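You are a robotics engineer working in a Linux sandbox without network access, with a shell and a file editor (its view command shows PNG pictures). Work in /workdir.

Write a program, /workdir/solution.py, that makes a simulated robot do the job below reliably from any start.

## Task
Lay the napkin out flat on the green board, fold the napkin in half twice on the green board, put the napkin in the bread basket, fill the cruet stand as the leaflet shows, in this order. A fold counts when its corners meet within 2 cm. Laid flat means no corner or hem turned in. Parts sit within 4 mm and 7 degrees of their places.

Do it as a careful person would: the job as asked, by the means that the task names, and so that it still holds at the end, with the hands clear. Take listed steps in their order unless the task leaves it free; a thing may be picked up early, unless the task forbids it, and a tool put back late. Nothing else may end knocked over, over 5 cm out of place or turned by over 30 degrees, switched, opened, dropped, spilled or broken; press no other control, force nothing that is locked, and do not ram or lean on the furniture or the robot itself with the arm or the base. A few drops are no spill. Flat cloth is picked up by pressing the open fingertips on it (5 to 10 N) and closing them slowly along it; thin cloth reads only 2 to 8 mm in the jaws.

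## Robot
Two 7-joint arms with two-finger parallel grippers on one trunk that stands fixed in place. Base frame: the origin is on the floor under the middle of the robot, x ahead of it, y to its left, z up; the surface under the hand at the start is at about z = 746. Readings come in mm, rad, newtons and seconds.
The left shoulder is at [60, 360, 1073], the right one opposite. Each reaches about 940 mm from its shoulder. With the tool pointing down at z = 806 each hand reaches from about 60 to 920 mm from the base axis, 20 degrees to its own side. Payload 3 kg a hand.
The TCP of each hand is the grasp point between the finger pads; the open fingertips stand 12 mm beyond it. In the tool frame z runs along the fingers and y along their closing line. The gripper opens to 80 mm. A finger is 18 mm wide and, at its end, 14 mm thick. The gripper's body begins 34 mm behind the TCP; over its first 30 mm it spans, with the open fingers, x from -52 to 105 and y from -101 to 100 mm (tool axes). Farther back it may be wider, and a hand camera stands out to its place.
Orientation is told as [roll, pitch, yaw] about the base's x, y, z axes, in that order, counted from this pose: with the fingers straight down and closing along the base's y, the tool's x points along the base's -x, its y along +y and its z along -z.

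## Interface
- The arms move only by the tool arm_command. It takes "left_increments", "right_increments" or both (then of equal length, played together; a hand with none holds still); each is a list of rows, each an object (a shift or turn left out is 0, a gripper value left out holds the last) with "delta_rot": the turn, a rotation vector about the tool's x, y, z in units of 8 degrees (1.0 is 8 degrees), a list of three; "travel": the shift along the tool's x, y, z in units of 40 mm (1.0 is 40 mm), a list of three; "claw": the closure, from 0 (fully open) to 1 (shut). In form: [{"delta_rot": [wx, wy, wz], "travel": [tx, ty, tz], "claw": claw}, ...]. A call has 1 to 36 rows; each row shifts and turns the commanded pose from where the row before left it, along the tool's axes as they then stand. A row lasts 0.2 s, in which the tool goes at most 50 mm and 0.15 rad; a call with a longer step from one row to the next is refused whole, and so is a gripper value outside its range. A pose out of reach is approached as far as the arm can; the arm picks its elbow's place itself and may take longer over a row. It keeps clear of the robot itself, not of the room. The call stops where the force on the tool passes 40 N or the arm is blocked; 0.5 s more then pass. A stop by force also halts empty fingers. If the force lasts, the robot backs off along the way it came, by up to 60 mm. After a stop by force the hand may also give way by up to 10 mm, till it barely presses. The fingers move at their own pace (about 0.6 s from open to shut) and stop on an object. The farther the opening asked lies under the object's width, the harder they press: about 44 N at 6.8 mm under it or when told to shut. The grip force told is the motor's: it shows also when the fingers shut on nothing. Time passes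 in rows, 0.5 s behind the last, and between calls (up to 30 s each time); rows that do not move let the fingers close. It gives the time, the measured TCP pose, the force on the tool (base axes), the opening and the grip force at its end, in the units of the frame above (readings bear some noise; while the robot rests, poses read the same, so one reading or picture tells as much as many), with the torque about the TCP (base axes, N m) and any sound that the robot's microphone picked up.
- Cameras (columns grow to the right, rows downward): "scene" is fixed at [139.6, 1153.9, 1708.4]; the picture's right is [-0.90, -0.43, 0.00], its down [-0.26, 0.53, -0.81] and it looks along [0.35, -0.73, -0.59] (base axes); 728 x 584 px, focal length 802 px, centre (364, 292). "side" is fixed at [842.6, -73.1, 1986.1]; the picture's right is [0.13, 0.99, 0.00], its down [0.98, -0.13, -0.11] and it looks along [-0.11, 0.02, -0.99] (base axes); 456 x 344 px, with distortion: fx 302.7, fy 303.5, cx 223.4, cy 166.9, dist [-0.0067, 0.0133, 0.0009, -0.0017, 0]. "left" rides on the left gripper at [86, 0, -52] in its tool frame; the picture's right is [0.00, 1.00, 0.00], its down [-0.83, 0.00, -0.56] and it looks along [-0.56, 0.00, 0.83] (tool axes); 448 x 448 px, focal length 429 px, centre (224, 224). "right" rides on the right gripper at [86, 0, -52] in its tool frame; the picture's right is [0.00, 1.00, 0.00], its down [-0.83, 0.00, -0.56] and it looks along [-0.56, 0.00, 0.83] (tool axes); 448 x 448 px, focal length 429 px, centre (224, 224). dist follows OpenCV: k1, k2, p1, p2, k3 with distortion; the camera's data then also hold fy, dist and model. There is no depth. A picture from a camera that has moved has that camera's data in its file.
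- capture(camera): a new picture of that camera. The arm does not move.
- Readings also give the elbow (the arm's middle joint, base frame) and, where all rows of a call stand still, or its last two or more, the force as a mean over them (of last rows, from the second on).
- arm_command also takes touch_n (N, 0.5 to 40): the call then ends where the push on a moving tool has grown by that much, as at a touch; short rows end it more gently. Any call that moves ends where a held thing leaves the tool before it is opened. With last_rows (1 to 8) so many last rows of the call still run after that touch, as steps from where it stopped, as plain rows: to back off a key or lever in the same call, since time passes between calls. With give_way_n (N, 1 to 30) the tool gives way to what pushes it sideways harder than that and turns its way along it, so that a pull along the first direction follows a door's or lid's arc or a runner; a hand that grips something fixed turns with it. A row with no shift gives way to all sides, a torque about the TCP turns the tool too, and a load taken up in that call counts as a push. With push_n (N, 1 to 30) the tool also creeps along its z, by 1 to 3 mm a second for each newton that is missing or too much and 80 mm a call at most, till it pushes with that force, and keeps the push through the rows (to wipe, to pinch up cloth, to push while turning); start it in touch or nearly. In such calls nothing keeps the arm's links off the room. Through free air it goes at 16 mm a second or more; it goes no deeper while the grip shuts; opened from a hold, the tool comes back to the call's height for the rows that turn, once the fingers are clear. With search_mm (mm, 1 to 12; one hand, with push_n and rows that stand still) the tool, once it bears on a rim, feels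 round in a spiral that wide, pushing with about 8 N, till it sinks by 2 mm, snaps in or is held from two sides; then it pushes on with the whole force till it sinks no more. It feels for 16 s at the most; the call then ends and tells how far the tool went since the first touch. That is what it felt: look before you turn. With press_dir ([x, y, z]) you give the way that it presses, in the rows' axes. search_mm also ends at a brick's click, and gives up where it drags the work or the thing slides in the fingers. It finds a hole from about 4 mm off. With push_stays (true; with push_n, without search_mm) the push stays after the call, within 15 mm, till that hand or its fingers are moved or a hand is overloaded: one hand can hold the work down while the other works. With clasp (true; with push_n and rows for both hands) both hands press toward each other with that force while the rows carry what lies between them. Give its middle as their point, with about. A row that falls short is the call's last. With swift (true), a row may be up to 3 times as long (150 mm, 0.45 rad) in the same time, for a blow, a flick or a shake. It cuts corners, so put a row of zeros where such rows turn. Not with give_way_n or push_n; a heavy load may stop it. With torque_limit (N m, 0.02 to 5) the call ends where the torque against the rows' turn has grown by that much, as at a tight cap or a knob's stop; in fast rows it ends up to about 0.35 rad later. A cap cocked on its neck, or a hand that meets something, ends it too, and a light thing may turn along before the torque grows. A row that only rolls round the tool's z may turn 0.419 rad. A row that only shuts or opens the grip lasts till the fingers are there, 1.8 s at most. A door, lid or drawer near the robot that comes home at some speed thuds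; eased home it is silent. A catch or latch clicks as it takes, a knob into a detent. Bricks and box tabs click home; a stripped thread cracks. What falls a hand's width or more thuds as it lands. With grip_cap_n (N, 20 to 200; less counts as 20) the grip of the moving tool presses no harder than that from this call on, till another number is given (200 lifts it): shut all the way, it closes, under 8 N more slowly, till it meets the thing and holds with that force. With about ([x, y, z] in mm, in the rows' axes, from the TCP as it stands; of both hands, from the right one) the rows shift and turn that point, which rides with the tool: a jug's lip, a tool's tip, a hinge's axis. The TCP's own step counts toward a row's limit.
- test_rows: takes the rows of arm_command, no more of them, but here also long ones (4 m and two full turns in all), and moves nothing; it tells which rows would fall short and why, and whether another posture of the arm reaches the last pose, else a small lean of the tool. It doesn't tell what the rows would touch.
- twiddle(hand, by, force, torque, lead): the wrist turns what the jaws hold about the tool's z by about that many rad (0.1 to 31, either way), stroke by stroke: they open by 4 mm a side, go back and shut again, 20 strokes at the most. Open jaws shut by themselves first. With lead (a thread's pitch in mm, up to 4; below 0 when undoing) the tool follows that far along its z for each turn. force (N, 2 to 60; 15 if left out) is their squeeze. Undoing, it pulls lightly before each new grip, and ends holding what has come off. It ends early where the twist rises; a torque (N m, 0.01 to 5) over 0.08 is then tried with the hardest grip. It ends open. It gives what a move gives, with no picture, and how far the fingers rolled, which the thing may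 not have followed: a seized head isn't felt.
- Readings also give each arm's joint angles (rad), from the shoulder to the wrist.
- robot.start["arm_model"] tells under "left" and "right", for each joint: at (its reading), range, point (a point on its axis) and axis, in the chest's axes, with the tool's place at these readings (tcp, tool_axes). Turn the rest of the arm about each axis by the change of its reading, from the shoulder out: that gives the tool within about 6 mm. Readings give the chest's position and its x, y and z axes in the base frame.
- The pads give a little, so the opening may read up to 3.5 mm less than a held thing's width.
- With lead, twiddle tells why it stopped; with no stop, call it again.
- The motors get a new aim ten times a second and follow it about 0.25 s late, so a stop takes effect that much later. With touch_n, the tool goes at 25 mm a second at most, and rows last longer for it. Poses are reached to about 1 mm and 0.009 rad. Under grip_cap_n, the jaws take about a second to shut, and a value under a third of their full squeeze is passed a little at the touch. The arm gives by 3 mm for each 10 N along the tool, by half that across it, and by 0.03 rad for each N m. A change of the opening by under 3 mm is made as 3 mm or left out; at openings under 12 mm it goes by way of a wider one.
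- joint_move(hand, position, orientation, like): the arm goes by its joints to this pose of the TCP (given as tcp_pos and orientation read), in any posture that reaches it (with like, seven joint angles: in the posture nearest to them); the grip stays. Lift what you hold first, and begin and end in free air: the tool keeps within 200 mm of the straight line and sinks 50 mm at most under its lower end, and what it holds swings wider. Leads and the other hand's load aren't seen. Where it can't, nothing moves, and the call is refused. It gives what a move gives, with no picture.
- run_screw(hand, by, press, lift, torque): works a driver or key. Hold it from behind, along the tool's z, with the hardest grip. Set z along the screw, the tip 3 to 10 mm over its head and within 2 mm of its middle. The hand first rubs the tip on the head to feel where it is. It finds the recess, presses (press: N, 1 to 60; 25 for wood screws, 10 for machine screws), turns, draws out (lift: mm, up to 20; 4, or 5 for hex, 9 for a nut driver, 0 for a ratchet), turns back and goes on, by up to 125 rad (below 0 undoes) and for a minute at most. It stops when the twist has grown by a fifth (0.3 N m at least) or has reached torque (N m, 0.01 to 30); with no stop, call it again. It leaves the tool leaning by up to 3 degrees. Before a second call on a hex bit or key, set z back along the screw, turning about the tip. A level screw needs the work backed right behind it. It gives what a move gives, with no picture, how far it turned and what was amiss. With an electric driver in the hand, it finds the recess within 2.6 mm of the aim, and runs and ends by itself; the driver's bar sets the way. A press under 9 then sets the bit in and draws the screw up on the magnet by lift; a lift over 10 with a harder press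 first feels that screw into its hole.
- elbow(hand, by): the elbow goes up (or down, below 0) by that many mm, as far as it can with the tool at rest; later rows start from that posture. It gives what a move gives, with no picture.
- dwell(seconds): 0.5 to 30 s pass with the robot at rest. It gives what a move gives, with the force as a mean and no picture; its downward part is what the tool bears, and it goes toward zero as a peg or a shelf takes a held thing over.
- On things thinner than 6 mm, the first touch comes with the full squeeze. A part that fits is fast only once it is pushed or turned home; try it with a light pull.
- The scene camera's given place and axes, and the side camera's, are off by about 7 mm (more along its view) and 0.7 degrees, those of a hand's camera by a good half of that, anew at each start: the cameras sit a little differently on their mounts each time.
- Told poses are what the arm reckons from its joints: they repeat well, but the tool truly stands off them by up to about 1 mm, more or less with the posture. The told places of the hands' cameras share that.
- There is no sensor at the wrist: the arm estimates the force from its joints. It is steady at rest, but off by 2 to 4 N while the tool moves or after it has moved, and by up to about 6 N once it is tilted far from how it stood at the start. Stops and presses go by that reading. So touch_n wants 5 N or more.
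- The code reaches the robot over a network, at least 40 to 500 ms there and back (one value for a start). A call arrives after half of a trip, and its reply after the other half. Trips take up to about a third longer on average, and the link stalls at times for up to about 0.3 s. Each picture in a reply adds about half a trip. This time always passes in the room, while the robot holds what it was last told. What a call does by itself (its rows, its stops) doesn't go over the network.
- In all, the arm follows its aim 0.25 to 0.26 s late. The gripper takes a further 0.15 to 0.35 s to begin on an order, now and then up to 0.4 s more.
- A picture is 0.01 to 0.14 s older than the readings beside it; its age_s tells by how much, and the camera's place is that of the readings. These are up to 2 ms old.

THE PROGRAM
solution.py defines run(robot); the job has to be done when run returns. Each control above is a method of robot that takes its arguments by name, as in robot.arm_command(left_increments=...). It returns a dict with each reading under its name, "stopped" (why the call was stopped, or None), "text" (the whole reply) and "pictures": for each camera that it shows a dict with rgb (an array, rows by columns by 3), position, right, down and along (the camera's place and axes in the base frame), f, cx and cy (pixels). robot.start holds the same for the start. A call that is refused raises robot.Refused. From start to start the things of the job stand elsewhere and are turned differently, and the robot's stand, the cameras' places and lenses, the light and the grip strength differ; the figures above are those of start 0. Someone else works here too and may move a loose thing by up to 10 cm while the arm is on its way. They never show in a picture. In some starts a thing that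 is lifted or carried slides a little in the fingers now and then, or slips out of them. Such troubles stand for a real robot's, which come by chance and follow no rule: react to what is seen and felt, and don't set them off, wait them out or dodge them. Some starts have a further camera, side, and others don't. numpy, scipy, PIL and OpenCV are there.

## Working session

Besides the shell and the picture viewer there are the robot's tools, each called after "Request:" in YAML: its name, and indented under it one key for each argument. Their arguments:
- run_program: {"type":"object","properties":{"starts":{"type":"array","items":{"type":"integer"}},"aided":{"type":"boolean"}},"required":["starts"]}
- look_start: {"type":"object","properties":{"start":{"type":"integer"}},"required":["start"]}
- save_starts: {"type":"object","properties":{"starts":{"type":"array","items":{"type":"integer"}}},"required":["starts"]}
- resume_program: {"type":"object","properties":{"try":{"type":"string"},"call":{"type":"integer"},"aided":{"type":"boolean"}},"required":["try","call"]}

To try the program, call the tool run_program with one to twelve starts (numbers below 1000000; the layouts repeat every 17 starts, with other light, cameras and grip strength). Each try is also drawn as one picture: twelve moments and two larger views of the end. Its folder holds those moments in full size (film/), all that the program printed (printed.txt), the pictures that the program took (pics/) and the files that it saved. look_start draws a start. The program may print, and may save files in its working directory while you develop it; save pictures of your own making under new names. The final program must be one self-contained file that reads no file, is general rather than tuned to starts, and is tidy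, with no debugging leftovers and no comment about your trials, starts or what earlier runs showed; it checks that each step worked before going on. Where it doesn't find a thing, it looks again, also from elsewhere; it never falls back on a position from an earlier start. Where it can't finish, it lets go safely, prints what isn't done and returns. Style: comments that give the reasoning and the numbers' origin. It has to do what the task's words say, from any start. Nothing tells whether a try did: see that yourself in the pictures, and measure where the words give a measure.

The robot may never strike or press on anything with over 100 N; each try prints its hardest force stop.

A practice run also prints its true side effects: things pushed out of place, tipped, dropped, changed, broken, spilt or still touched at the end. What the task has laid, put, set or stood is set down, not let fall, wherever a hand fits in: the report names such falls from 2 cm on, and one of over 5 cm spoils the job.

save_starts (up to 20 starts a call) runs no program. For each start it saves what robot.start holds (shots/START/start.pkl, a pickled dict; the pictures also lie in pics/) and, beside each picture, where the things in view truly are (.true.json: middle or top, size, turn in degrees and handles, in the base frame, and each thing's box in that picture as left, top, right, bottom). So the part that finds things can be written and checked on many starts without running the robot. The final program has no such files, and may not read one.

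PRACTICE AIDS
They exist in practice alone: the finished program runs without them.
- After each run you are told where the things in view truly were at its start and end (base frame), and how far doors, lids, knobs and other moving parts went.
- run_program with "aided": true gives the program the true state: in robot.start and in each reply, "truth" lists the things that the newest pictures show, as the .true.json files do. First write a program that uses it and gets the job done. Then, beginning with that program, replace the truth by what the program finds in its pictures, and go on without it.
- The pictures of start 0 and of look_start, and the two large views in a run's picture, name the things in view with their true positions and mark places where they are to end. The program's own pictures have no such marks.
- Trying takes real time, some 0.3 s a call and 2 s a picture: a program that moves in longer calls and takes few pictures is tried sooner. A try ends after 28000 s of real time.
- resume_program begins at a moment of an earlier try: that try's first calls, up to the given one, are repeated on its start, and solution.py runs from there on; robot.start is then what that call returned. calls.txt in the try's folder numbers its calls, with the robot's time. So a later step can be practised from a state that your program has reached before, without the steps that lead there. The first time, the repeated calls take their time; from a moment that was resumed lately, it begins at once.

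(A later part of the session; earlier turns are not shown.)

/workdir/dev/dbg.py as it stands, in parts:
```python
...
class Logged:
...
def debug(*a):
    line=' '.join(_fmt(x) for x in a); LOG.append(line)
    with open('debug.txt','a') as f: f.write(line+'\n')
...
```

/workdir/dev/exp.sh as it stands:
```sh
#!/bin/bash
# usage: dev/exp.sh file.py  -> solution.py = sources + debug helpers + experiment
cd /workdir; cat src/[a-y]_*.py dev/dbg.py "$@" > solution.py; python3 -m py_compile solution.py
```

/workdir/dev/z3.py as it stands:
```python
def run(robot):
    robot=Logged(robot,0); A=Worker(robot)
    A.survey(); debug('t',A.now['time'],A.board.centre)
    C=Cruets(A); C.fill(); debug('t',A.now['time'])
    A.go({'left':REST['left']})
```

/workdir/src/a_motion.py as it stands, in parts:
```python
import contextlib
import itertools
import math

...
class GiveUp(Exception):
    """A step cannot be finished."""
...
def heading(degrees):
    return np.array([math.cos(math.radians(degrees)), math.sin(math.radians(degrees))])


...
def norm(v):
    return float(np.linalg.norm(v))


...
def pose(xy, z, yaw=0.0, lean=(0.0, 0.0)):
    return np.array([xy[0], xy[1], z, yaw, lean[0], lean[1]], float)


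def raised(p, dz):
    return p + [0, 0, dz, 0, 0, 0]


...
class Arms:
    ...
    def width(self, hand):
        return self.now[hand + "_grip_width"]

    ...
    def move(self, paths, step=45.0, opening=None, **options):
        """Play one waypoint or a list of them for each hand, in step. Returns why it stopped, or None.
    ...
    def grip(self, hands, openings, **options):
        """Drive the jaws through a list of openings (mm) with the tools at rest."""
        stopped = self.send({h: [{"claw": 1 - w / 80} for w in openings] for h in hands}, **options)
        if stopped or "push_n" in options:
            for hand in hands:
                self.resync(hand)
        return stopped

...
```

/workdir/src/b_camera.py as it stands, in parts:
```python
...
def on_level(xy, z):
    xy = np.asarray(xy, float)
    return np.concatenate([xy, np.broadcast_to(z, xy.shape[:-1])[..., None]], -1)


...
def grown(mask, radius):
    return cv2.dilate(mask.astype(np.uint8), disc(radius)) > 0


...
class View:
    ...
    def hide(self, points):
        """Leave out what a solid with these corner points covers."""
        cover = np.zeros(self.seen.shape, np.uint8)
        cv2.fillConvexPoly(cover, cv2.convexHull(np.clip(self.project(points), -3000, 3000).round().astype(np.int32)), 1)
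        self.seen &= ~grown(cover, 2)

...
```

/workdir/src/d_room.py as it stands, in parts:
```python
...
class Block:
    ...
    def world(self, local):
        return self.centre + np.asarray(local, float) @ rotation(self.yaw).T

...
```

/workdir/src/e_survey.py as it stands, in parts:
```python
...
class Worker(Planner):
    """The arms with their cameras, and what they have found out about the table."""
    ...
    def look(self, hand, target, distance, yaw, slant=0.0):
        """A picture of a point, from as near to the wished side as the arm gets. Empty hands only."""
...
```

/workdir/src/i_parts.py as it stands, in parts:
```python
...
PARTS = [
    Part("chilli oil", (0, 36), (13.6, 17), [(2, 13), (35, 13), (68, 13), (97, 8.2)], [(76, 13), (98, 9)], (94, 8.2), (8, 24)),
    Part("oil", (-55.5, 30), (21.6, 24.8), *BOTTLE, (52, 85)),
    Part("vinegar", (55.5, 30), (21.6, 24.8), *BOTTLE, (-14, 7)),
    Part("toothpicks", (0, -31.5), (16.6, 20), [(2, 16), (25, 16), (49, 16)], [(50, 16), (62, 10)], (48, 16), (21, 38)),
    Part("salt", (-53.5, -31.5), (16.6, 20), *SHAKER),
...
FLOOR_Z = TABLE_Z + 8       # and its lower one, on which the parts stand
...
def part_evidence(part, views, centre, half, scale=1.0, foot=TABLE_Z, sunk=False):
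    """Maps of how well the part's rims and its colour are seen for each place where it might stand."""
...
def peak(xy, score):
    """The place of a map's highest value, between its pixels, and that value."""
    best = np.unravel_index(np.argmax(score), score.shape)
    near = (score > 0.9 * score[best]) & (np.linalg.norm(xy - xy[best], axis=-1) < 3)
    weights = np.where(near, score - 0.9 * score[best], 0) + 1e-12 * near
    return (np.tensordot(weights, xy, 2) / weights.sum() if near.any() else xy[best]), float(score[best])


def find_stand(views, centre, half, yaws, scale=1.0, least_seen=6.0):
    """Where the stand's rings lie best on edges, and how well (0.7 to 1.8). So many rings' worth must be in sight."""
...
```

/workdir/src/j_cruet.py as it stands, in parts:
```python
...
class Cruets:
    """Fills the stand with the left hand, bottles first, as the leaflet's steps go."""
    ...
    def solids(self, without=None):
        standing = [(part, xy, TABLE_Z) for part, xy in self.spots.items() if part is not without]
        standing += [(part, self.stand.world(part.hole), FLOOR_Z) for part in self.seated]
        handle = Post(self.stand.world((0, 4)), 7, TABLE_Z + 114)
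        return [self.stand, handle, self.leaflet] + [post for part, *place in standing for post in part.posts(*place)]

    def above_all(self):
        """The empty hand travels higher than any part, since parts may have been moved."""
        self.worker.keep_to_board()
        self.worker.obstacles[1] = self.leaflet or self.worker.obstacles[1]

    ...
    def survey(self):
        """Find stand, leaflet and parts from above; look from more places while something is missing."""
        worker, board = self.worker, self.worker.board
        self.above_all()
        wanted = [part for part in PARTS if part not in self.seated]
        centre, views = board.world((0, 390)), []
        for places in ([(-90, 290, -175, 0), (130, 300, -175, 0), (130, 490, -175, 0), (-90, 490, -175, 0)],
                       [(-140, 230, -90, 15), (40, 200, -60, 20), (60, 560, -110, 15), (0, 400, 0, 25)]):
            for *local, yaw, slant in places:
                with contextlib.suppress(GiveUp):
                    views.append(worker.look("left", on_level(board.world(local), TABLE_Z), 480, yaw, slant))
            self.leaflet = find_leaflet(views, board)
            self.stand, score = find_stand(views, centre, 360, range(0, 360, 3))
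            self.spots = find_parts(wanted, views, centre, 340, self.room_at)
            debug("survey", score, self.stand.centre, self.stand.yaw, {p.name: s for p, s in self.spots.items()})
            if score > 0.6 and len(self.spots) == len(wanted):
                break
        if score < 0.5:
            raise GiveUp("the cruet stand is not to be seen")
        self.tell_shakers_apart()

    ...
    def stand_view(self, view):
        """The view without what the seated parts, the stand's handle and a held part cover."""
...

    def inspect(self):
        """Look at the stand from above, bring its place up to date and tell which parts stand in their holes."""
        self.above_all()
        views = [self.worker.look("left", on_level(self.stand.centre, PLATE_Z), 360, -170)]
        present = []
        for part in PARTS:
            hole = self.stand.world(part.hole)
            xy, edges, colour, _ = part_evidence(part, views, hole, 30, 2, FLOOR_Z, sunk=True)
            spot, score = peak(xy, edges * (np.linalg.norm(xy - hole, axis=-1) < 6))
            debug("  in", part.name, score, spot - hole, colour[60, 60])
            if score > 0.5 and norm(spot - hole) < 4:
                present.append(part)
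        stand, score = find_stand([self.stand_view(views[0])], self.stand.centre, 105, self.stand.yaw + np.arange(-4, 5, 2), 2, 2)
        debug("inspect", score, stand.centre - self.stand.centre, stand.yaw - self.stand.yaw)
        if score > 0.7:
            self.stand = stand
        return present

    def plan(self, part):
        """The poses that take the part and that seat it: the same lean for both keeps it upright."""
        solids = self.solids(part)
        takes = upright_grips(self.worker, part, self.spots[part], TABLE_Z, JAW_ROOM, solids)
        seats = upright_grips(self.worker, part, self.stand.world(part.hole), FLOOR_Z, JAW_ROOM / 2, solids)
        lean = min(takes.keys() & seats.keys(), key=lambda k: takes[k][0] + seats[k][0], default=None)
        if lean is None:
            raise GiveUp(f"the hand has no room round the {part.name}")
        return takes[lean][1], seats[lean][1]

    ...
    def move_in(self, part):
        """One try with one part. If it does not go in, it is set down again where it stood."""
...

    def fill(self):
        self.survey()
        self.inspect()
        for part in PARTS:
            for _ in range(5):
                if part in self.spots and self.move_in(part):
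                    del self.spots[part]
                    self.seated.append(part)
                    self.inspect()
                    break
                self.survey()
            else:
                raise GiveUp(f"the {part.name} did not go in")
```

```bash
cd /workdir; for s in 20 31 42 47; do echo == $s; grep -E '^(survey|shakers|rim|stand|inspect|hover)' runs/061_start$s/debug.txt | cut -c1-60 | awk '{printf "%s | ", $0} END {print ""}'; grep -E '^(lift|carry)' runs/061_start$s/debug.txt | grep -v None | cut -c1-250; done; grep '  in' runs/061_start31/debug.txt | awk '{printf "%s |", $0; if (NR%6==0) print ""}'
```

```text
== 20
survey 1.23 [769 438] 356 {chilli oil:[604 361] oil:[603 545 | shakers 1.70 0.47 | inspect 1.36 [0.33 0.47] 0.04 | hover chilli oil 0.80 [-2.43 0.50] | stand 1.38 [-0.87 1.69] | rim [0.07 0.40 14.9 -0.07 0.12 0.11] | inspect 1.33 [-0.05 0.01] 0.04 | hover oil 0.80 [-2.13 0.71] | stand 1.56 [-2.84 0.99] | inspect 1.36 [0.21 -0.09] -0.09 | hover vinegar 0.79 [-1.63 1.07] | stand 1.27 [-2.49 0.91] | inspect 1.44 [-0.15 -0.09] 0.00 | hover toothpicks 0.82 [-2.50 1.50] | stand 1.58 [-0.79 1.91] | inspect 1.46 [-0.16 -0.07] 0.02 | hover salt 0.75 [-2.21 1.36] | stand 1.73 [0.19 1.43] | rim [-0.09 -0.08 16.0 -0.19 -0.12 -0.12] | inspect 1.24 [0.33 0.20] 0.01 | hover pepper 0.68 [-0.85 1.74] | stand 1.16 [-2.02 1.38] | inspect 0.64 [1.04 -1.20] -2.19 | 
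== 31
survey 1.34 [759 389] 88 {chilli oil:[644 534] oil:[507 338] | shakers 1.99 0.51 | inspect 1.66 [0.48 -0.16] 0.04 | hover chilli oil 0.78 [-1.09 -0.78] | stand 1.78 [-1.49 -1.49] | inspect 1.74 [-0.48 -0.49] -0.26 | hover oil 0.95 [-0.94 -0.85] | stand 1.95 [-0.74 0.01] | inspect 1.74 [0.24 0.39] 0.03 | hover vinegar 1.01 [-0.50 -1.00] | stand 1.77 [-0.67 0.52] | rim [0.20 -0.07 14.7 0.10 -0.22 0.18] | inspect 1.91 [0.01 -0.12] 0.19 | hover toothpicks 0.80 [-1.21 -1.00] | stand 1.86 [-0.99 -1.10] | inspect 1.16 [1.81 0.81] -1.87 | hover salt 0.79 [-0.50 -1.50] | stand 1.73 [-1.19 -0.69] | inspect 1.52 [-1.57 -0.57] 1.78 | hover pepper 0.73 [-0.50 -1.50] | stand 1.82 [-0.57 -1.54] | inspect 0.56 [3.1 -0.86] 0.06 | 
== 42
survey 1.28 [801 294] 340 {chilli oil:[564 222] oil:[637 193 | shakers 1.83 0.45 | inspect 1.45 [-0.41 -0.95] -0.14 | hover chilli oil 0.65 [0.27 0.01] | stand 1.38 [1.05 1.72] | inspect 1.39 [-0.32 -0.39] -0.03 | hover oil 0.67 [1.34 -0.90] | stand 1.54 [0.10 1.52] | inspect 1.54 [0.39 0.06] 0.03 | hover vinegar 0.52 [1.52 -0.20] | stand 0.64 [0.05 0.54] | inspect 1.67 [-0.21 0.20] 0.11 | hover toothpicks 0.55 [0.28 -1.59] | stand 1.49 [1.07 0.58] | inspect 1.70 [0.02 0.06] -0.11 | hover salt 0.71 [0.69 -0.21] | stand 1.53 [-0.41 0.06] | inspect 1.36 [0.05 0.06] -0.00 | hover pepper 0.58 [0.76 -0.25] | stand 1.21 [0.69 1.05] | inspect 0.69 [1.10 -1.42] -2.36 | 
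== 47
survey 1.35 [702 412] 345 {chilli oil:[776 554] oil:[442 413 | shakers 0.47 1.12 | inspect 1.60 [-0.46 -0.10] 0.02 | hover chilli oil 0.87 [0.78 -0.82] | stand 1.52 [-0.39 0.25] | inspect 1.55 [-0.13 -0.46] 0.03 | hover oil 0.85 [0.50 -1.50] | stand 1.58 [0.23 -0.09] | inspect 1.66 [0.06 0.25] -0.11 | hover vinegar 0.81 [-1.13 -1.64] | stand 1.65 [0.67 -0.54] | inspect 1.82 [-0.11 -0.10] 0.08 | hover toothpicks 0.75 [0.00 -0.87] | stand 1.63 [-0.26 -0.10] | inspect 1.86 [-0.12 -0.10] 0.00 | hover salt 0.81 [2.14 2.42] | stand 1.59 [0.38 -0.60] | inspect 1.53 [0.36 0.03] 0.01 | hover pepper 0.65 [-0.24 -1.19] | stand 1.66 [-0.40 -0.61] | inspect 0.67 [1.06 -1.32] -2.51 | 
  in chilli oil 0.95 [4.7 -1.84] 0.24 |  in oil 0.51 [-2.50 2.00] 0.09 |  in vinegar 0.49 [-2.20 -4.1] 0.09 |  in toothpicks 1.23 [-0.29 -0.36] 0.01 |  in salt 0.73 [-2.70 4.1] 1.00 |  in pepper 0.68 [-2.68 -5.1] 1.00 |
  in chilli oil 1.48 [-0.00 -0.25] 0.23 |  in oil 0.50 [-3.3 2.22] 0.09 |  in vinegar 0.47 [-2.84 -3.5] 0.08 |  in toothpicks 1.18 [-1.07 -0.55] 0.03 |  in salt 0.71 [-3.1 4.3] 1.00 |  in pepper 0.56 [-2.84 -5.1] 1.00 |
  in chilli oil 1.35 [0.81 0.24] 0.19 |  in oil 1.51 [0.50 0.36] 0.32 |  in vinegar 0.51 [-2.85 -3.0] 0.09 |  in toothpicks 1.18 [-0.03 0.54] 0.02 |  in salt 0.76 [-2.51 4.7] 1.00 |  in pepper 0.78 [-3.2 -4.8] 1.00 |
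  in chilli oil 1.32 [0.57 0.07] 0.19 |  in oil 1.50 [0.23 0.01] 0.33 |  in vinegar 1.49 [0.37 1.58] 0.26 |  in toothpicks 1.17 [-0.06 0.05] 0.01 |  in salt 0.74 [-2.23 5.0] 1.00 |  in pepper 0.72 [-3.2 -4.8] 1.00 |
  in chilli oil 1.31 [0.53 0.14] 0.19 |  in oil 1.48 [0.00 0.26] 0.33 |  in vinegar 1.50 [0.50 1.79] 0.27 |  in toothpicks 1.02 [0.08 -0.20] 0.87 |  in salt 0.75 [-3.2 4.1] 1.00 |  in pepper 0.66 [-3.1 -4.9] 1.00 |
  in chilli oil 1.31 [-1.18 -1.98] 0.26 |  in oil 1.46 [0.00 -1.78] 0.40 |  in vinegar 1.55 [-3.0 0.00] 0.24 |  in toothpicks 1.06 [-1.66 -0.04] 0.85 |  in salt 0.71 [0.00 -0.27] 1.00 |  in pepper 0.42 [-0.04 -5.3] 1.00 |
  in chilli oil 1.30 [0.38 0.08] 0.20 |  in oil 1.58 [0.00 0.05] 0.35 |  in vinegar 1.48 [0.00 1.83] 0.30 |  in toothpicks 1.09 [0.00 0.00] 0.85 |  in salt 0.68 [0.00 -0.26] 1.00 |  in pepper 0.73 [1.50 1.00] 1.00 |
```

```bash
cd /workdir && python3 - <<'E'
p='src/j_cruet.py'; s=open(p).read()
a=s.index('    def inspect(self)'); b=s.index('    def plan(')
s=s[:a]+'''    def stands_in_hole(self, part):
        """Seen aslant, a cap lies well beside its ring in the picture, so an empty hole is not taken for it."""
        self.above_all()
        hole = self.stand.world(part.hole)
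        for yaw in (self.worker.aim["left"][3], -120, 0):
            view = self.worker.look("left", on_level(hole, FLOOR_Z + part.height), 260, yaw, 24)
            xy, edges, _, _ = part_evidence(part, [view], hole, 30, 2, FLOOR_Z, sunk=True)
            spot, score = peak(xy, edges * (np.linalg.norm(xy - hole, axis=-1) < 4))
            debug("  in", part.name, score, spot - hole)
            if score > 0.55:
                return True
        return False

'''+s[b:]
a=s.index('    def fill(self)')
s=s[:a]+'''    def fill(self):
        self.survey()
        for part in PARTS:
            for _ in range(6):
                if (part not in self.spots or self.move_in(part)) and self.stands_in_hole(part):
                    self.spots.pop(part, None)
                    self.seated.append(part)
                    break
                self.survey()
            else:
                raise GiveUp(f"the {part.name} is not in the cruet stand")
'''
s=s.replace('''            self.stand, score = find_stand(views, centre, 360, range(0, 360, 3))
''','''            score = 0
            if self.seated:
                _, score = find_stand([self.stand_view(copy.copy(v)) for v in views], self.stand.centre, 95, [self.stand.yaw], 1, 1.5)
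            if score < 0.7:
                self.stand, score = find_stand(views, centre, 380, range(0, 360, 3))
''')
open(p,'w').write(s)
p='src/b_camera.py'; s=open(p).read()
s=s.replace("self.seen &= ~grown(cover, 2)","self.seen = self.seen & ~grown(cover, 2)")
open(p,'w').write(s)
p='src/a_motion.py'; s=open(p).read()
s=s.replace("import contextlib\n","import contextlib\nimport copy\n",1)
open(p,'w').write(s)
E
dev/exp.sh dev/z3.py
```

```text
(no output)
```

Request:
run_program:
  starts: [44,35,36,38,39,40]
  aided: true

```text
start 44: the program crashed; ended at 711 s after 328 calls; force stops 0; side effects: none; picture: runs/062_start44/film.png
truly, at the start (base frame, mm): napkin middle [404.0, -350.0, 756.0], its own corners [[445.0, -323.0, 741.0], [507.0, -377.0, 742.0], [435.0, -461.0, 741.0], [297.0, -278.0, 741.0]], 28% lying open; green board top [495.0, -10.0, 746.0], turned 90.0 degrees; bread basket top [742.0, -357.0, 745.0], turned -70.0 degrees; cruet stand middle [601.0, 306.0, 796.0], turned 109.0 degrees; oil cruet middle [494.0, 487.0, 810.0], turned 157.0 degrees; chilli oil bottle middle [312.0, 235.0, 789.0], turned -155.0 degrees; vinegar cruet middle [318.0, 295.0, 810.0], turned -21.0 degrees; salt shaker middle [368.0, 222.0, 773.0], turned 136.0 degrees; toothpick holder middle [398.0, 298.0, 771.0], turned -5.0 degrees; pepper shaker middle [375.0, 361.0, 773.0], turned -111.0 degrees; cruet stand leaflet middle [807.0, 253.0, 873.0], turned -87.0 degrees; bread basket middle [742.0, -357.0, 760.0], turned -70.0 degrees
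truly, at the end (base frame, mm): napkin middle [404.0, -350.0, 756.0], its own corners [[445.0, -323.0, 741.0], [507.0, -377.0, 742.0], [435.0, -461.0, 741.0], [297.0, -278.0, 741.0]], 28% lying open; green board top [495.0, -10.0, 746.0], turned 90.0 degrees; bread basket top [742.0, -357.0, 745.0], turned -70.0 degrees; cruet stand middle [601.0, 306.0, 796.0], turned 109.0 degrees; oil cruet middle [590.0, 244.0, 818.0], turned 133.0 degrees; chilli oil bottle middle [566.0, 293.0, 797.0], turned -50.0 degrees; vinegar cruet middle [553.0, 350.0, 818.0], turned -38.0 degrees; salt shaker middle [368.0, 222.0, 773.0], turned 136.0 degrees; toothpick holder middle [357.0, 293.0, 756.0], turned -81.0 degrees; pepper shaker middle [375.0, 361.0, 773.0], turned -111.0 degrees
Traceback (most recent call last):
  File "solution.py", line 1075, in run
    C=Cruets(A); C.fill(); debug('t',A.now['time'])
                 ~~~~~~^^
  File "solution.py", line 1040, in fill
    raise GiveUp(f"the {part.name} is not in the cruet stand")
<run_path>.GiveUp: the toothpicks is not in the cruet stand

start 35: the program crashed; ended at 691 s after 292 calls; force stops 0; side effects: none; picture: runs/062_start35/film.png
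truly, at the start (base frame, mm): napkin middle [517.0, -332.0, 754.0], its own corners [[572.0, -309.0, 740.0], [622.0, -347.0, 741.0], [497.0, -435.0, 741.0], [394.0, -251.0, 741.0]], 38% lying open; green board top [595.0, -10.0, 746.0], turned 90.0 degrees; bread basket top [823.0, -386.0, 745.0], turned -80.0 degrees; cruet stand middle [721.0, 329.0, 796.0], turned -103.0 degrees; oil cruet middle [627.0, 480.0, 810.0], turned 80.0 degrees; chilli oil bottle middle [576.0, 228.0, 789.0], turned 62.0 degrees; vinegar cruet middle [504.0, 257.0, 810.0], turned 108.0 degrees; salt shaker middle [414.0, 334.0, 773.0], turned -135.0 degrees; toothpick holder middle [581.0, 392.0, 771.0], turned 175.0 degrees; pepper shaker middle [517.0, 369.0, 773.0], turned 29.0 degrees
truly, at the end (base frame, mm): napkin middle [517.0, -332.0, 754.0], its own corners [[572.0, -309.0, 740.0], [622.0, -347.0, 741.0], [497.0, -435.0, 741.0], [394.0, -251.0, 741.0]], 38% lying open; green board top [595.0, -10.0, 746.0], turned 90.0 degrees; bread basket top [823.0, -386.0, 745.0], turned -80.0 degrees; cruet stand middle [721.0, 329.0, 796.0], turned -103.0 degrees; oil cruet middle [762.0, 375.0, 818.0], turned 20.0 degrees; chilli oil bottle middle [755.0, 320.0, 797.0], turned 105.0 degrees; vinegar cruet middle [738.0, 268.0, 818.0], turned 59.0 degrees; salt shaker middle [539.0, 298.0, 756.0], turned -157.0 degrees; toothpick holder middle [688.0, 335.0, 779.0], turned -26.0 degrees; pepper shaker middle [703.0, 390.0, 781.0], turned 17.0 degrees
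Traceback (most recent call last):
  File "solution.py", line 1075, in run
    C=Cruets(A); C.fill(); debug('t',A.now['time'])
                 ~~~~~~^^
  File "solution.py", line 1040, in fill
    raise GiveUp(f"the {part.name} is not in the cruet stand")
<run_path>.GiveUp: the pepper is not in the cruet stand

start 36: the program ran to its end; ended at 488 s after 226 calls; force stops 0; side effects: none; picture: runs/062_start36/film.png
truly, at the start (base frame, mm): napkin middle [583.0, -438.0, 754.0], its own corners [[635.0, -415.0, 741.0], [669.0, -494.0, 741.0], [517.0, -598.0, 741.0], [518.0, -307.0, 743.0]], 41% lying open; green board top [645.0, -60.0, 746.0], turned 90.0 degrees; bread basket top [864.0, -440.0, 745.0], turned -100.0 degrees; cruet stand middle [769.0, 334.0, 796.0], turned -94.0 degrees; oil cruet middle [606.0, 317.0, 810.0], turned 13.0 degrees; chilli oil bottle middle [558.0, 375.0, 789.0], turned -102.0 degrees; vinegar cruet middle [568.0, 180.0, 810.0], turned -47.0 degrees; salt shaker middle [675.0, 189.0, 773.0], turned -64.0 degrees; toothpick holder middle [649.0, 467.0, 771.0], turned 41.0 degrees; pepper shaker middle [465.0, 177.0, 773.0], turned -46.0 degrees; bread basket middle [864.0, -440.0, 760.0], turned -100.0 degrees
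truly, at the end (base frame, mm): napkin middle [583.0, -438.0, 754.0], its own corners [[635.0, -415.0, 741.0], [669.0, -494.0, 741.0], [517.0, -598.0, 741.0], [518.0, -307.0, 743.0]], 41% lying open; green board top [645.0, -60.0, 746.0], turned 90.0 degrees; bread basket top [864.0, -440.0, 745.0], turned -100.0 degrees; cruet stand middle [768.0, 333.0, 796.0], turned -93.0 degrees; oil cruet middle [802.0, 388.0, 818.0], turned -12.0 degrees; chilli oil bottle middle [803.0, 332.0, 797.0], turned -89.0 degrees; vinegar cruet middle [794.0, 276.0, 818.0], turned -82.0 degrees; salt shaker middle [740.0, 388.0, 781.0], turned -7.0 degrees; toothpick holder middle [737.0, 336.0, 779.0], turned -104.0 degrees; pepper shaker middle [733.0, 280.0, 781.0], turned 32.0 degrees

start 38: the program ran to its end; ended at 287 s after 140 calls; force stops 0; side effects: none; picture: runs/062_start38/film.png
truly, at the start (base frame, mm): napkin middle [497.0, -403.0, 755.0], its own corners [[542.0, -359.0, 741.0], [591.0, -427.0, 747.0], [527.0, -516.0, 741.0], [419.0, -317.0, 741.0]], 31% lying open; green board top [545.0, -60.0, 746.0], turned 90.0 degrees; bread basket top [844.0, -408.0, 745.0], turned -91.0 degrees; cruet stand middle [630.0, 273.0, 796.0], turned -90.0 degrees; oil cruet middle [438.0, 336.0, 810.0], turned 83.0 degrees; chilli oil bottle middle [513.0, 283.0, 789.0], turned -121.0 degrees; vinegar cruet middle [620.0, 450.0, 810.0], turned -86.0 degrees; salt shaker middle [517.0, 190.0, 773.0], turned -171.0 degrees; toothpick holder middle [549.0, 450.0, 771.0], turned -160.0 degrees; pepper shaker middle [424.0, 243.0, 773.0], turned 43.0 degrees; cruet stand leaflet middle [865.0, 140.0, 873.0], turned -87.0 degrees
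truly, at the end (base frame, mm): napkin middle [497.0, -403.0, 755.0], its own corners [[542.0, -359.0, 741.0], [591.0, -427.0, 747.0], [527.0, -516.0, 741.0], [419.0, -317.0, 741.0]], 31% lying open; green board top [545.0, -60.0, 746.0], turned 90.0 degrees; bread basket top [844.0, -408.0, 745.0], turned -91.0 degrees; cruet stand middle [630.0, 273.0, 796.0], turned -90.0 degrees; oil cruet middle [660.0, 329.0, 818.0], turned 47.0 degrees; chilli oil bottle middle [665.0, 273.0, 797.0], turned -127.0 degrees; vinegar cruet middle [659.0, 218.0, 818.0], turned -128.0 degrees; salt shaker middle [598.0, 328.0, 781.0], turned 141.0 degrees; toothpick holder middle [599.0, 273.0, 779.0], turned 55.0 degrees; pepper shaker middle [598.0, 218.0, 781.0], turned 114.0 degrees

start 39: the program ran to its end; ended at 335 s after 151 calls; force stops 0; side effects: none; picture: runs/062_start39/film.png
truly, at the start (base frame, mm): napkin middle [533.0, -399.0, 755.0], its own corners [[599.0, -341.0, 741.0], [636.0, -435.0, 742.0], [475.0, -535.0, 741.0], [452.0, -281.0, 742.0]], 38% lying open; green board top [595.0, -60.0, 746.0], turned 90.0 degrees; bread basket top [843.0, -439.0, 745.0], turned -100.0 degrees; cruet stand middle [727.0, 287.0, 796.0], turned -85.0 degrees; oil cruet middle [497.0, 211.0, 810.0], turned 88.0 degrees; chilli oil bottle middle [605.0, 260.0, 789.0], turned 158.0 degrees; vinegar cruet middle [721.0, 442.0, 810.0], turned -142.0 degrees; salt shaker middle [466.0, 275.0, 773.0], turned 173.0 degrees; toothpick holder middle [398.0, 177.0, 771.0], turned -162.0 degrees; pepper shaker middle [563.0, 457.0, 773.0], turned -13.0 degrees; cruet stand leaflet middle [932.0, 288.0, 873.0], turned -89.0 degrees; bread basket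 middle [843.0, -439.0, 760.0], turned -100.0 degrees
truly, at the end (base frame, mm): napkin middle [533.0, -399.0, 755.0], its own corners [[599.0, -341.0, 741.0], [636.0, -435.0, 742.0], [475.0, -535.0, 741.0], [452.0, -281.0, 742.0]], 38% lying open; green board top [595.0, -60.0, 746.0], turned 90.0 degrees; bread basket top [843.0, -439.0, 745.0], turned -100.0 degrees; cruet stand middle [727.0, 287.0, 796.0], turned -85.0 degrees; oil cruet middle [754.0, 344.0, 818.0], turned 53.0 degrees; chilli oil bottle middle [762.0, 290.0, 797.0], turned -178.0 degrees; vinegar cruet middle [763.0, 234.0, 818.0], turned -178.0 degrees; salt shaker middle [691.0, 338.0, 781.0], turned 179.0 degrees; toothpick holder middle [697.0, 283.0, 779.0], turned 107.0 degrees; pepper shaker middle [701.0, 230.0, 781.0], turned -102.0 degrees

start 40: the program ran to its end; ended at 313 s after 130 calls; force stops 0; side effects: none; picture: runs/062_start40/film.png
truly, at the start (base frame, mm): napkin middle [572.0, -436.0, 756.0], its own corners [[604.0, -389.0, 741.0], [674.0, -405.0, 747.0], [611.0, -571.0, 741.0], [443.0, -385.0, 741.0]], 35% lying open; green board top [645.0, -60.0, 746.0], turned 90.0 degrees; bread basket top [893.0, -405.0, 745.0], turned -80.0 degrees; cruet stand middle [755.0, 294.0, 796.0], turned -76.0 degrees; oil cruet middle [625.0, 177.0, 810.0], turned -66.0 degrees; chilli oil bottle middle [542.0, 223.0, 789.0], turned 163.0 degrees; vinegar cruet middle [625.0, 353.0, 810.0], turned 170.0 degrees; salt shaker middle [519.0, 303.0, 773.0], turned -25.0 degrees; toothpick holder middle [574.0, 410.0, 771.0], turned 1.0 degrees; pepper shaker middle [633.0, 268.0, 773.0], turned 71.0 degrees; cruet stand leaflet middle [960.0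, 218.0, 873.0], turned -89.0 degrees
truly, at the end (base frame, mm): napkin middle [572.0, -436.0, 756.0], its own corners [[604.0, -389.0, 741.0], [674.0, -405.0, 747.0], [611.0, -571.0, 741.0], [443.0, -385.0, 741.0]], 35% lying open; green board top [645.0, -60.0, 746.0], turned 90.0 degrees; bread basket top [893.0, -405.0, 745.0], turned -80.0 degrees; cruet stand middle [755.0, 294.0, 796.0], turned -76.0 degrees; oil cruet middle [771.0, 356.0, 818.0], turned -90.0 degrees; chilli oil bottle middle [789.0, 302.0, 797.0], turned -119.0 degrees; vinegar cruet middle [796.0, 247.0, 818.0], turned 158.0 degrees; salt shaker middle [711.0, 339.0, 781.0], turned -7.0 degrees; toothpick holder middle [725.0, 286.0, 779.0], turned -83.0 degrees; pepper shaker middle [738.0, 235.0, 781.0], turned -67.0 degrees
```

```bash
cd /workdir; for s in 44 35 36 39 38; do echo == $s; grep -vE '^(lift|carry) None|^down|^grip' runs/062_start$s/debug.txt | head -48 | cut -c1-170 | sed 's/chilli oil:.*//' | awk '{printf "%s | ", $0} END {print ""}'; grep -E '^(lift|carry) None [0-9.]{1,4} ' runs/062_start$s/debug.txt | awk '$3<8'; done
```

```text
== 44
t 59 [495 -11.3] | survey 1.21 [601 304] 109 { | shakers 0.47 1.07 | hover chilli oil 0.74 [2.09 -0.76] | stand 1.60 [0.71 0.79] | rim [-0.62 -0.49 17.3 0.22 -0.17 -0.23] | survey 1.23 [600 304] 109 { | shakers 1.34 0.48 | hover chilli oil 0.76 [2.17 -0.73] | stand 1.58 [0.95 0.74] | rim [-0.01 -1.53 18.0 -0.07 0.14 -0.08] | survey 1.22 [600 304] 109 { | shakers 0.46 1.20 | hover chilli oil 0.76 [1.80 -0.72] | survey 1.20 [600 304] 109 { | shakers 1.28 0.45 | hover chilli oil 0.78 [1.77 -0.73] | survey 1.20 [600 304] 109 { | shakers 0.46 1.26 | hover chilli oil 0.74 [2.15 -0.32] | stand 1.56 [0.53 0.87] |   in chilli oil 0.97 [0.88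 0.24] | hover oil 0.71 [1.88 0.20] | stand 1.82 [1.25 0.63] |   in oil 1.15 [0.66 -0.30] | hover vinegar 0.68 [3.3 -0.53] | stand 1.43 [0.90 1.12] |   in vinegar 1.36 [0.50 1.59] | hover toothpicks 0.78 [1.00 -0.50] | survey 1.29 [600 304] 109 {toothpicks:[371 292] salt:[375 360] pepper:[364 217]} | shakers 0.45 1.23 | hover toothpicks 0.19 [5.6 1.64] | survey 1.18 [600 304] 109 {toothpicks:[371 292] salt:[375 360] pepper:[365 217]} | shakers 0.46 1.29 | hover toothpicks 0.20 [6.6 3.6] | survey 1.34 [600 304] 109 {toothpicks:[371 292] salt:[375 360] pepper:[364 217]} | shakers 0.45 1.23 | hover toothpicks 0.18 [5.6 4.5] | survey 1.33 [600 304] 109 {toothpicks:[371 292] salt:[375 360] pepper:[365 217]} | shakers 0.45 1.27 | hover toothpicks 0.20 [6.5 1.90] | survey 1.28 [600 304] 109 {toothpicks:[370 292] salt:[375 360] pepper:[364 217]} | shakers 0.47 1.38 | hover toothpicks 0.23 [6.8 3.4] | survey 1.21 [600 304] 109 {toothpicks:[371 292] salt:[375 360] pepper:[364 217]} | shakers 0.45 1.21 | 
== 35
t 66 [595 -10.1] | survey 1.38 [719 329] 257 { | shakers 0.50 2.29 | hover chilli oil 0.78 [1.64 0.19] | stand 1.66 [0.64 0.67] |   in chilli oil 1.11 [1.42 0.10] | hover oil 0.74 [1.77 0.20] | lift stopped in row 3 (left hand): the held thing left the tool; the commanded pose is now the measured one 7.2 [628 478 902 -44 0.28 -0.03] | survey 1.37 [719 329] 257 {oil:[623 476] vinegar:[502 256] toothpicks:[580 391] salt:[515 367] pepper:[413 333]} | shakers 0.47 2.28 | hover oil 0.80 [1.72 0.50] | stand 1.56 [1.13 0.62] |   in oil 1.43 [-0.00 -1.10] | hover vinegar 0.88 [1.76 0.50] | stand 1.72 [1.28 -0.03] |   in vinegar 1.46 [1.92 -0.22] | hover toothpicks 0.64 [1.00 1.50] | stand 1.69 [1.12 -0.33] |   in toothpicks 0.62 [-0.99 -1.05] | hover salt 0.75 [1.19 1.00] | carry stopped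 in row 12 (left hand): the held thing left the tool; the commanded pose is now the measured one 0.00 [656 380 931 -48 3.5 -4.7] | survey 1.49 [719 329] 257 {salt:[515 368]} | survey 1.35 [719 329] 257 {salt:[516 368]} | hover salt 0.63 [1.43 0.31] | stand 1.71 [1.14 1.04] |   in salt 0.83 [2.00 1.00] |   in pepper 0.03 [-0.50 -2.00] |   in pepper 0.16 [-1.65 -2.00] |   in pepper 0.06 [-3.5 -1.50] | survey 1.79 [719 329] 257 {} | survey 1.51 [719 329] 257 {} |   in pepper 0.03 [-3.5 -0.12] |   in pepper 0.16 [-2.00 -1.81] |   in pepper 0.03 [-3.0 -1.00] | survey 1.73 [719 329] 257 {} | survey 1.51 [719 329] 257 {} |   in pepper 0.04 [-3.0 -1.08] |   in pepper 0.14 [-2.00 -2.00] |   in pepper 0.01 [-3.5 -1.50] | survey 1.72 [719 329] 257 {} | survey 1.54 [719 329] 257 {} |   in pepper 0.05 [-3.5 -0.50] |   in pepper 0.12 [-2.03 -1.44] |   in pepper 0.03 [1.50 1.00] | survey 1.60 [719 329] 257 {} | survey 1.46 [719 329] 257 {} |   in pepper 0.02 [-3.5 -1.50] |   in pepper 0.14 [-2.82 -2.08] | 
== 36
t 58 [645 -59] | survey 1.25 [770 335] 265 { | shakers 1.32 0.51 | hover chilli oil 0.86 [-0.99 -1.27] | stand 1.62 [-1.83 -0.78] |   in chilli oil 1.04 [-1.05 0.23] | hover oil 0.81 [-1.01 -0.71] | lift stopped in row 3 (left hand): the held thing left the tool; the commanded pose is now the measured one 0.70 [606 318 903 -62 0.03 -0.05] | survey 1.28 [770 335] 265 {oil:[608 319] vinegar:[570 181] toothpicks:[650 468] salt:[677 190] pepper:[460 176]} | shakers 1.33 0.51 | hover oil 0.83 [-1.23 -0.50] | stand 1.65 [-0.37 1.48] |   in oil 1.29 [-0.43 0.63] | hover vinegar 0.97 [-0.73 -0.50] | stand 1.48 [-0.83 0.45] |   in vinegar 1.12 [-0.42 0.14] | hover toothpicks 0.71 [-1.50 -0.55] | lift stopped in row 3 (left hand): the held thing left the tool; the commanded pose is now the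 measured one 0.00 [650 468 832 -44 -4.3 4.4] | survey 1.35 [770 335] 265 {toothpicks:[653 471] salt:[677 190] pepper:[461 175]} | shakers 1.41 0.49 | hover toothpicks 0.68 [-1.50 -0.78] | lift stopped in row 3 (left hand): the held thing left the tool; the commanded pose is now the measured one 0.00 [651 470 832 -44 -4.4 4.1] | survey 1.30 [770 335] 265 {toothpicks:[652 472] salt:[677 190] pepper:[461 175]} | shakers 1.41 0.49 | hover toothpicks 0.71 [-1.00 -0.96] | stand 1.78 [0.63 -0.02] | rim [0.16 -0.12 15.5 -0.21 0.19 -0.03] |   in toothpicks 0.49 [1.69 0.92] |   in toothpicks 0.80 [0.71 1.13] | hover salt 0.61 [-1.07 -0.19] | lift stopped in row 3 (left hand): the held thing left the tool; the commanded pose is now the measured one 0.00 [675 191 848 -98 -0.02 -0.11] | survey 1.49 [770 335] 265 {salt:[674 191] pepper:[460 176]} | shakers 1.47 0.54 | hover salt 0.61 [-0.65 -0.55] | stand 1.69 [-1.37 0.15] | rim [-0.82 -0.43 14.7 -0.18 0.00 0.00] |   in salt 0.76 [-2.40 -2.71] | hover pepper 0.63 [4.9 1.15] | stand 1.13 [-1.33 -3.4] |   in pepper 0.62 [-0.36 -3.5] | t 485 | 
== 39
t 58 [595 -60] | survey 1.36 [727 286] 275 { | shakers 0.41 1.44 | hover chilli oil 0.81 [-0.87 -0.23] | stand 1.68 [-0.60 0.08] |   in chilli oil 1.05 [-1.00 0.35] | hover oil 0.93 [-0.39 -0.50] | lift stopped in row 3 (left hand): the held thing left the tool; the commanded pose is now the measured one 11.2 [497 210 901 -50 0.20 -0.06] | survey 1.29 [727 286] 275 {oil:[498 212] vinegar:[721 441] toothpicks:[399 176] salt:[563 457] pepper:[466 275]} | shakers 0.41 1.41 | hover oil 0.87 [-0.38 -0.72] | stand 1.66 [0.10 1.55] |   in oil 1.24 [1.31 -0.56] | hover vinegar 0.84 [0.16 -0.27] | stand 1.73 [0.06 0.38] |   in vinegar 1.29 [1.44 0.37] | hover toothpicks 0.82 [-0.50 0.12] | stand 1.87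 [0.73 0.38] | rim [-0.55 0.20 15.9 -0.01 -0.11 0.11] |   in toothpicks 0.68 [1.44 -0.36] | hover salt 0.77 [0.01 -0.28] | stand 1.75 [-0.94 0.73] |   in salt 0.89 [-3.00 2.39] | hover pepper 0.66 [0.09 -0.94] | stand 1.75 [0.56 0.38] |   in pepper 0.90 [0.31 -1.00] | t 330 | 
== 38
t 64 [545 -59] | survey 1.10 [631 274] 270 { | shakers 1.62 0.50 | hover chilli oil 0.75 [-0.88 -0.52] | stand 1.38 [-1.00 -1.00] |   in chilli oil 0.85 [-1.61 -1.72] | hover oil 0.69 [0.50 -0.46] | stand 1.45 [0.00 0.00] |   in oil 0.84 [0.25 -0.78] | hover vinegar 0.74 [0.14 -0.99] | stand 1.23 [-0.50 -0.50] |   in vinegar 1.05 [-0.71 -1.19] | hover toothpicks 0.58 [0.00 0.00] | stand 1.52 [1.00 -1.00] |   in toothpicks 0.48 [1.64 -1.05] |   in toothpicks 0.59 [1.18 -0.33] | hover salt 0.71 [0.11 -0.89] | stand 1.41 [-0.98 0.50] |   in salt 0.71 [-1.68 2.26] | hover pepper 0.51 [0.27 -0.57] | stand 1.27 [-1.00 -2.00] |   in pepper 0.75 [-0.18 -2.29] | t 285 | 
```

```bash
cd /workdir && head -34 runs/062_start44/debug.txt | grep -v -E '^(survey|shakers)' | cut -c1-150; grep -A3 'hover toothpicks 0.78' runs/062_start44/debug.txt | cut -c1-150;  ls runs/062_start44/pics/*.png | sed -n '24,36p' | xargs -n1 basename | tr '\n' ' '
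```

```text
t 59 [495 -11.3]
hover chilli oil 0.74 [2.09 -0.76]
grip 16.1 [1.19 1.73 0.50 -0.18 0.04 -0.11]
lift None 16.1 [314 234 878 -68 0.00 0.00]
carry None 16.1 [566 293 966 16.3 -0.16 -0.28]
stand 1.60 [0.71 0.79]
rim [-0.62 -0.49 17.3 0.22 -0.17 -0.23]
down [-5.4 -0.89 15.4 0.27 0.08 -0.28] [1.20 -3.2 6.8]
lift None 16.1 [561 292 878 16.3 -0.06 0.22]
carry None 16.1 [312 233 958 -68 -0.09 0.52]
hover chilli oil 0.76 [2.17 -0.73]
grip 16.1 [-0.28 -0.35 1.00 0.01 0.08 -0.15]
lift None 16.1 [314 231 880 -62 0.05 -0.10]
carry None 16.1 [566 292 968 16.0 0.17 -0.19]
stand 1.58 [0.95 0.74]
rim [-0.01 -1.53 18.0 -0.07 0.14 -0.08]
down [4.4 -4.1 15.7 0.22 -0.05 0.58] [0.40 6.0 5.7]
lift None 16.1 [571 287 878 16.2 0.08 0.14]
carry None 16.1 [314 233 961 -62 -0.20 -0.11]
hover chilli oil 0.76 [1.80 -0.72]
hover chilli oil 0.78 [1.77 -0.73]
hover chilli oil 0.74 [2.15 -0.32]
grip 16.1 [0.28 0.36 1.40 0.37 -0.08 0.27]
lift None 16.1 [311 236 880 -74 -0.08 0.27]
hover toothpicks 0.78 [1.00 -0.50]
grip 31 [0.04 -1.22 -0.60 0.30 0.12 -0.19]
lift None 23.6 [398 296 833 -80 -0.91 5.7]
survey 1.29 [600 304] 109 {toothpicks:[371 292] salt:[375 360] pepper:[364 217]}
090_left.png 093_left.png 095_left.png 097_left.png 100_left.png 102_left.png 104_left.png 106_left.png 109_left.png 115_left.png 129_left.png 131_left.png 133_left.png 
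```

```bash
cd /workdir && cat > dev/z4.py <<'E'
def run(robot):
    robot=Logged(robot,0); A=Worker(robot); log=[]
    orig=A.picture
    def picture(h):
        v=orig(h); log.append(dict(tag=tag,hand=h,pic=robot.last['pictures'][h],truth=robot.last['truth'],width=A.width(h))); return v
    A.picture=picture; tag='cal'
    A.survey(); B=A.board; tag='x'
    C=Cruets(A); C.survey(); rng=np.random.default_rng(int(B.centre.sum()))
    for i,part in enumerate(rng.permutation(PARTS)):
        take,seat=C.plan(part)
        if C.take(part,take):
            A.obstacles=C.solids(part); A.move({'left':raised(A.aim['left'],20)},20)
            yaw=rng.uniform(-150,60); sign=-1
            if i<3:
                xy=B.world((-110+110*i,100)); A.move({'left':raised(A.aim['left'],130)},30); A.move({'left':pose(xy,A.aim['left'][2],yaw)},40)
            else: xy=take[:2]; yaw=take[3]
            A.move({'left':pose(xy,748+part.grip[0]*.75+part.radius*.7,yaw,heading(yaw)*-42)},20)
        A.grip(['left'],[70]*6); A.move({'left':raised(A.aim['left'],160)},30); C.spots.pop(part)
    tag='parts'; C.above_all()
    for uv in ((-90,290),(130,300),(130,490),(-90,490),(-90,80),(110,80)): A.look('left',on_level(B.world(uv),740),480,-175,0)
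    T={t['name']:t for l in log for t in l['truth']}
    for name in ('oil cruet','salt shaker','chilli oil bottle','pepper shaker','toothpick holder','vinegar cruet'):
        tag='close '+name; A.look('left',on_level(T[name]['centre'][:2],760),300,-170,0)
    T={t['name']:t for l in log for t in l['truth']}
    pickle.dump(dict(log=log,mounts=A.mounts,board=(B.centre,B.yaw,B.half),truth=T),open('log.pkl','wb'))
E
dev/exp.sh dev/z4.py
```

```text
(no output)
```

Request:
run_program:
  starts: [20,42,47,40]
  aided: true

```text
start 20: the program ran to its end; ended at 301 s after 119 calls; force stops 0; side effects: none; picture: runs/063_start20/film.png
truly, at the start (base frame, mm): napkin middle [575.0, -262.0, 759.0], its own corners [[617.0, -230.0, 740.0], [671.0, -297.0, 741.0], [623.0, -358.0, 741.0], [524.0, -200.0, 744.0]], 24% lying open; green board top [645.0, 90.0, 746.0], turned 90.0 degrees; bread basket top [871.0, -301.0, 745.0], turned -78.0 degrees; cruet stand middle [768.0, 439.0, 796.0], turned -4.0 degrees; oil cruet middle [602.0, 547.0, 810.0], turned 98.0 degrees; chilli oil bottle middle [603.0, 362.0, 789.0], turned 160.0 degrees; vinegar cruet middle [742.0, 582.0, 810.0], turned 174.0 degrees; salt shaker middle [548.0, 446.0, 773.0], turned 114.0 degrees; toothpick holder middle [535.0, 340.0, 771.0], turned -51.0 degrees; pepper shaker middle [664.0, 321.0, 773.0], turned -176.0 degrees
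truly, at the end (base frame, mm): napkin middle [575.0, -262.0, 759.0], its own corners [[617.0, -230.0, 740.0], [671.0, -297.0, 741.0], [623.0, -358.0, 741.0], [524.0, -200.0, 744.0]], 24% lying open; green board top [645.0, 90.0, 746.0], turned 90.0 degrees; bread basket top [871.0, -301.0, 745.0], turned -78.0 degrees; cruet stand middle [768.0, 439.0, 796.0], turned -4.0 degrees; oil cruet middle [540.0, 190.0, 767.0], turned 30.0 degrees; chilli oil bottle middle [772.0, 205.0, 759.0], turned -41.0 degrees; vinegar cruet middle [750.0, 577.0, 761.0], turned -132.0 degrees; salt shaker middle [548.0, 446.0, 773.0], turned 114.0 degrees; toothpick holder middle [537.0, 336.0, 756.0], turned 27.0 degrees; pepper shaker middle [642.0, 188.0, 762.0], turned -171.0 degrees; cruet stand leaflet middle [981.0, 341.0, 873.0], turned -91.0 degrees

start 42: the program ran to its end; ended at 253 s after 121 calls; force stops 0; side effects: none; picture: runs/063_start42/film.png
truly, at the start (base frame, mm): napkin middle [607.0, -441.0, 756.0], its own corners [[656.0, -415.0, 741.0], [699.0, -469.0, 749.0], [631.0, -557.0, 741.0], [491.0, -367.0, 743.0]], 32% lying open; green board top [695.0, -60.0, 746.0], turned 90.0 degrees; bread basket top [930.0, -409.0, 745.0], turned -93.0 degrees; cruet stand middle [802.0, 292.0, 796.0], turned -20.0 degrees; oil cruet middle [637.0, 192.0, 810.0], turned 117.0 degrees; chilli oil bottle middle [563.0, 221.0, 789.0], turned 71.0 degrees; vinegar cruet middle [582.0, 325.0, 810.0], turned -96.0 degrees; salt shaker middle [634.0, 258.0, 773.0], turned -62.0 degrees; toothpick holder middle [822.0, 442.0, 771.0], turned -64.0 degrees; pepper shaker middle [703.0, 167.0, 773.0], turned -72.0 degrees
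truly, at the end (base frame, mm): napkin middle [607.0, -441.0, 756.0], its own corners [[656.0, -415.0, 741.0], [699.0, -469.0, 749.0], [631.0, -557.0, 741.0], [491.0, -367.0, 743.0]], 32% lying open; green board top [695.0, -60.0, 746.0], turned 90.0 degrees; bread basket top [930.0, -409.0, 745.0], turned -93.0 degrees; cruet stand middle [802.0, 292.0, 796.0], turned -20.0 degrees; oil cruet middle [640.0, 177.0, 761.0], turned -144.0 degrees; chilli oil bottle middle [700.0, 70.0, 759.0], turned -6.0 degrees; vinegar cruet middle [794.0, 86.0, 816.0], turned -144.0 degrees; salt shaker middle [642.0, 263.0, 756.0], turned -100.0 degrees; toothpick holder middle [884.0, 489.0, 771.0], turned -65.0 degrees; pepper shaker middle [738.0, 222.0, 756.0], turned 62.0 degrees; cruet stand leaflet middle [1032.0, 272.0, 873.0], turned -94.0 degrees

start 47: the program ran to its end; ended at 279 s after 125 calls; force stops 0; side effects: none; picture: runs/063_start47/film.png
truly, at the start (base frame, mm): napkin middle [546.0, -238.0, 755.0], its own corners [[583.0, -183.0, 741.0], [628.0, -329.0, 741.0], [531.0, -365.0, 741.0], [430.0, -168.0, 741.0]], 36% lying open; green board top [595.0, 90.0, 746.0], turned 90.0 degrees; bread basket top [823.0, -303.0, 745.0], turned -77.0 degrees; cruet stand middle [701.0, 412.0, 796.0], turned -15.0 degrees; oil cruet middle [441.0, 413.0, 810.0], turned -151.0 degrees; chilli oil bottle middle [775.0, 554.0, 789.0], turned -111.0 degrees; vinegar cruet middle [550.0, 389.0, 810.0], turned -152.0 degrees; salt shaker middle [478.0, 319.0, 773.0], turned 144.0 degrees; toothpick holder middle [390.0, 322.0, 771.0], turned -107.0 degrees; pepper shaker middle [565.0, 469.0, 773.0], turned 9.0 degrees; bread basket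 middle [823.0, -303.0, 760.0], turned -77.0 degrees; cruet stand leaflet middle [935.0, 445.0, 873.0], turned -90.0 degrees
truly, at the end (base frame, mm): napkin middle [546.0, -238.0, 755.0], its own corners [[583.0, -183.0, 741.0], [628.0, -329.0, 741.0], [531.0, -365.0, 741.0], [430.0, -168.0, 741.0]], 36% lying open; green board top [595.0, 90.0, 746.0], turned 90.0 degrees; bread basket top [823.0, -303.0, 745.0], turned -77.0 degrees; cruet stand middle [701.0, 412.0, 796.0], turned -15.0 degrees; oil cruet middle [440.0, 403.0, 761.0], turned -138.0 degrees; chilli oil bottle middle [574.0, 188.0, 759.0], turned -82.0 degrees; vinegar cruet middle [556.0, 381.0, 761.0], turned -141.0 degrees; salt shaker middle [704.0, 190.0, 762.0], turned -175.0 degrees; toothpick holder middle [403.0, 319.0, 760.0], turned -163.0 degrees; pepper shaker middle [489.0, 186.0, 762.0], turned 11.0 degrees; cruet stand leaflet middle [935.0, 445.0, 873.0], turned -90.0 degrees

start 40: the program ran to its end; ended at 293 s after 125 calls; force stops 0; side effects: none; picture: runs/063_start40/film.png
truly, at the start (base frame, mm): napkin middle [572.0, -436.0, 756.0], its own corners [[604.0, -389.0, 741.0], [674.0, -405.0, 747.0], [611.0, -571.0, 741.0], [443.0, -385.0, 741.0]], 35% lying open; green board top [645.0, -60.0, 746.0], turned 90.0 degrees; bread basket top [893.0, -405.0, 745.0], turned -80.0 degrees; cruet stand middle [755.0, 294.0, 796.0], turned -76.0 degrees; oil cruet middle [625.0, 177.0, 810.0], turned -66.0 degrees; chilli oil bottle middle [542.0, 223.0, 789.0], turned 163.0 degrees; vinegar cruet middle [625.0, 353.0, 810.0], turned 170.0 degrees; salt shaker middle [519.0, 303.0, 773.0], turned -25.0 degrees; toothpick holder middle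 [574.0, 410.0, 771.0], turned 1.0 degrees; pepper shaker middle [633.0, 268.0, 773.0], turned 71.0 degrees; cruet stand leaflet middle [960.0, 218.0, 873.0], turned -89.0 degrees
truly, at the end (base frame, mm): napkin middle [572.0, -436.0, 756.0], its own corners [[604.0, -389.0, 741.0], [674.0, -405.0, 747.0], [611.0, -571.0, 741.0], [443.0, -385.0, 741.0]], 35% lying open; green board top [645.0, -60.0, 746.0], turned 90.0 degrees; bread basket top [893.0, -405.0, 745.0], turned -80.0 degrees; cruet stand middle [755.0, 294.0, 796.0], turned -76.0 degrees; oil cruet middle [631.0, 171.0, 761.0], turned -134.0 degrees; chilli oil bottle middle [515.0, 41.0, 759.0], turned -102.0 degrees; vinegar cruet middle [631.0, 349.0, 761.0], turned -134.0 degrees; salt shaker middle [527.0, 304.0, 756.0], turned 21.0 degrees; toothpick holder middle [649.0, 36.0, 762.0], turned 154.0 degrees; pepper shaker middle [761.0, 50.0, 762.0], turned 139.0 degrees; cruet stand leaflet middle [960.0, 218.0, 873.0], turned -89.0 degrees
```

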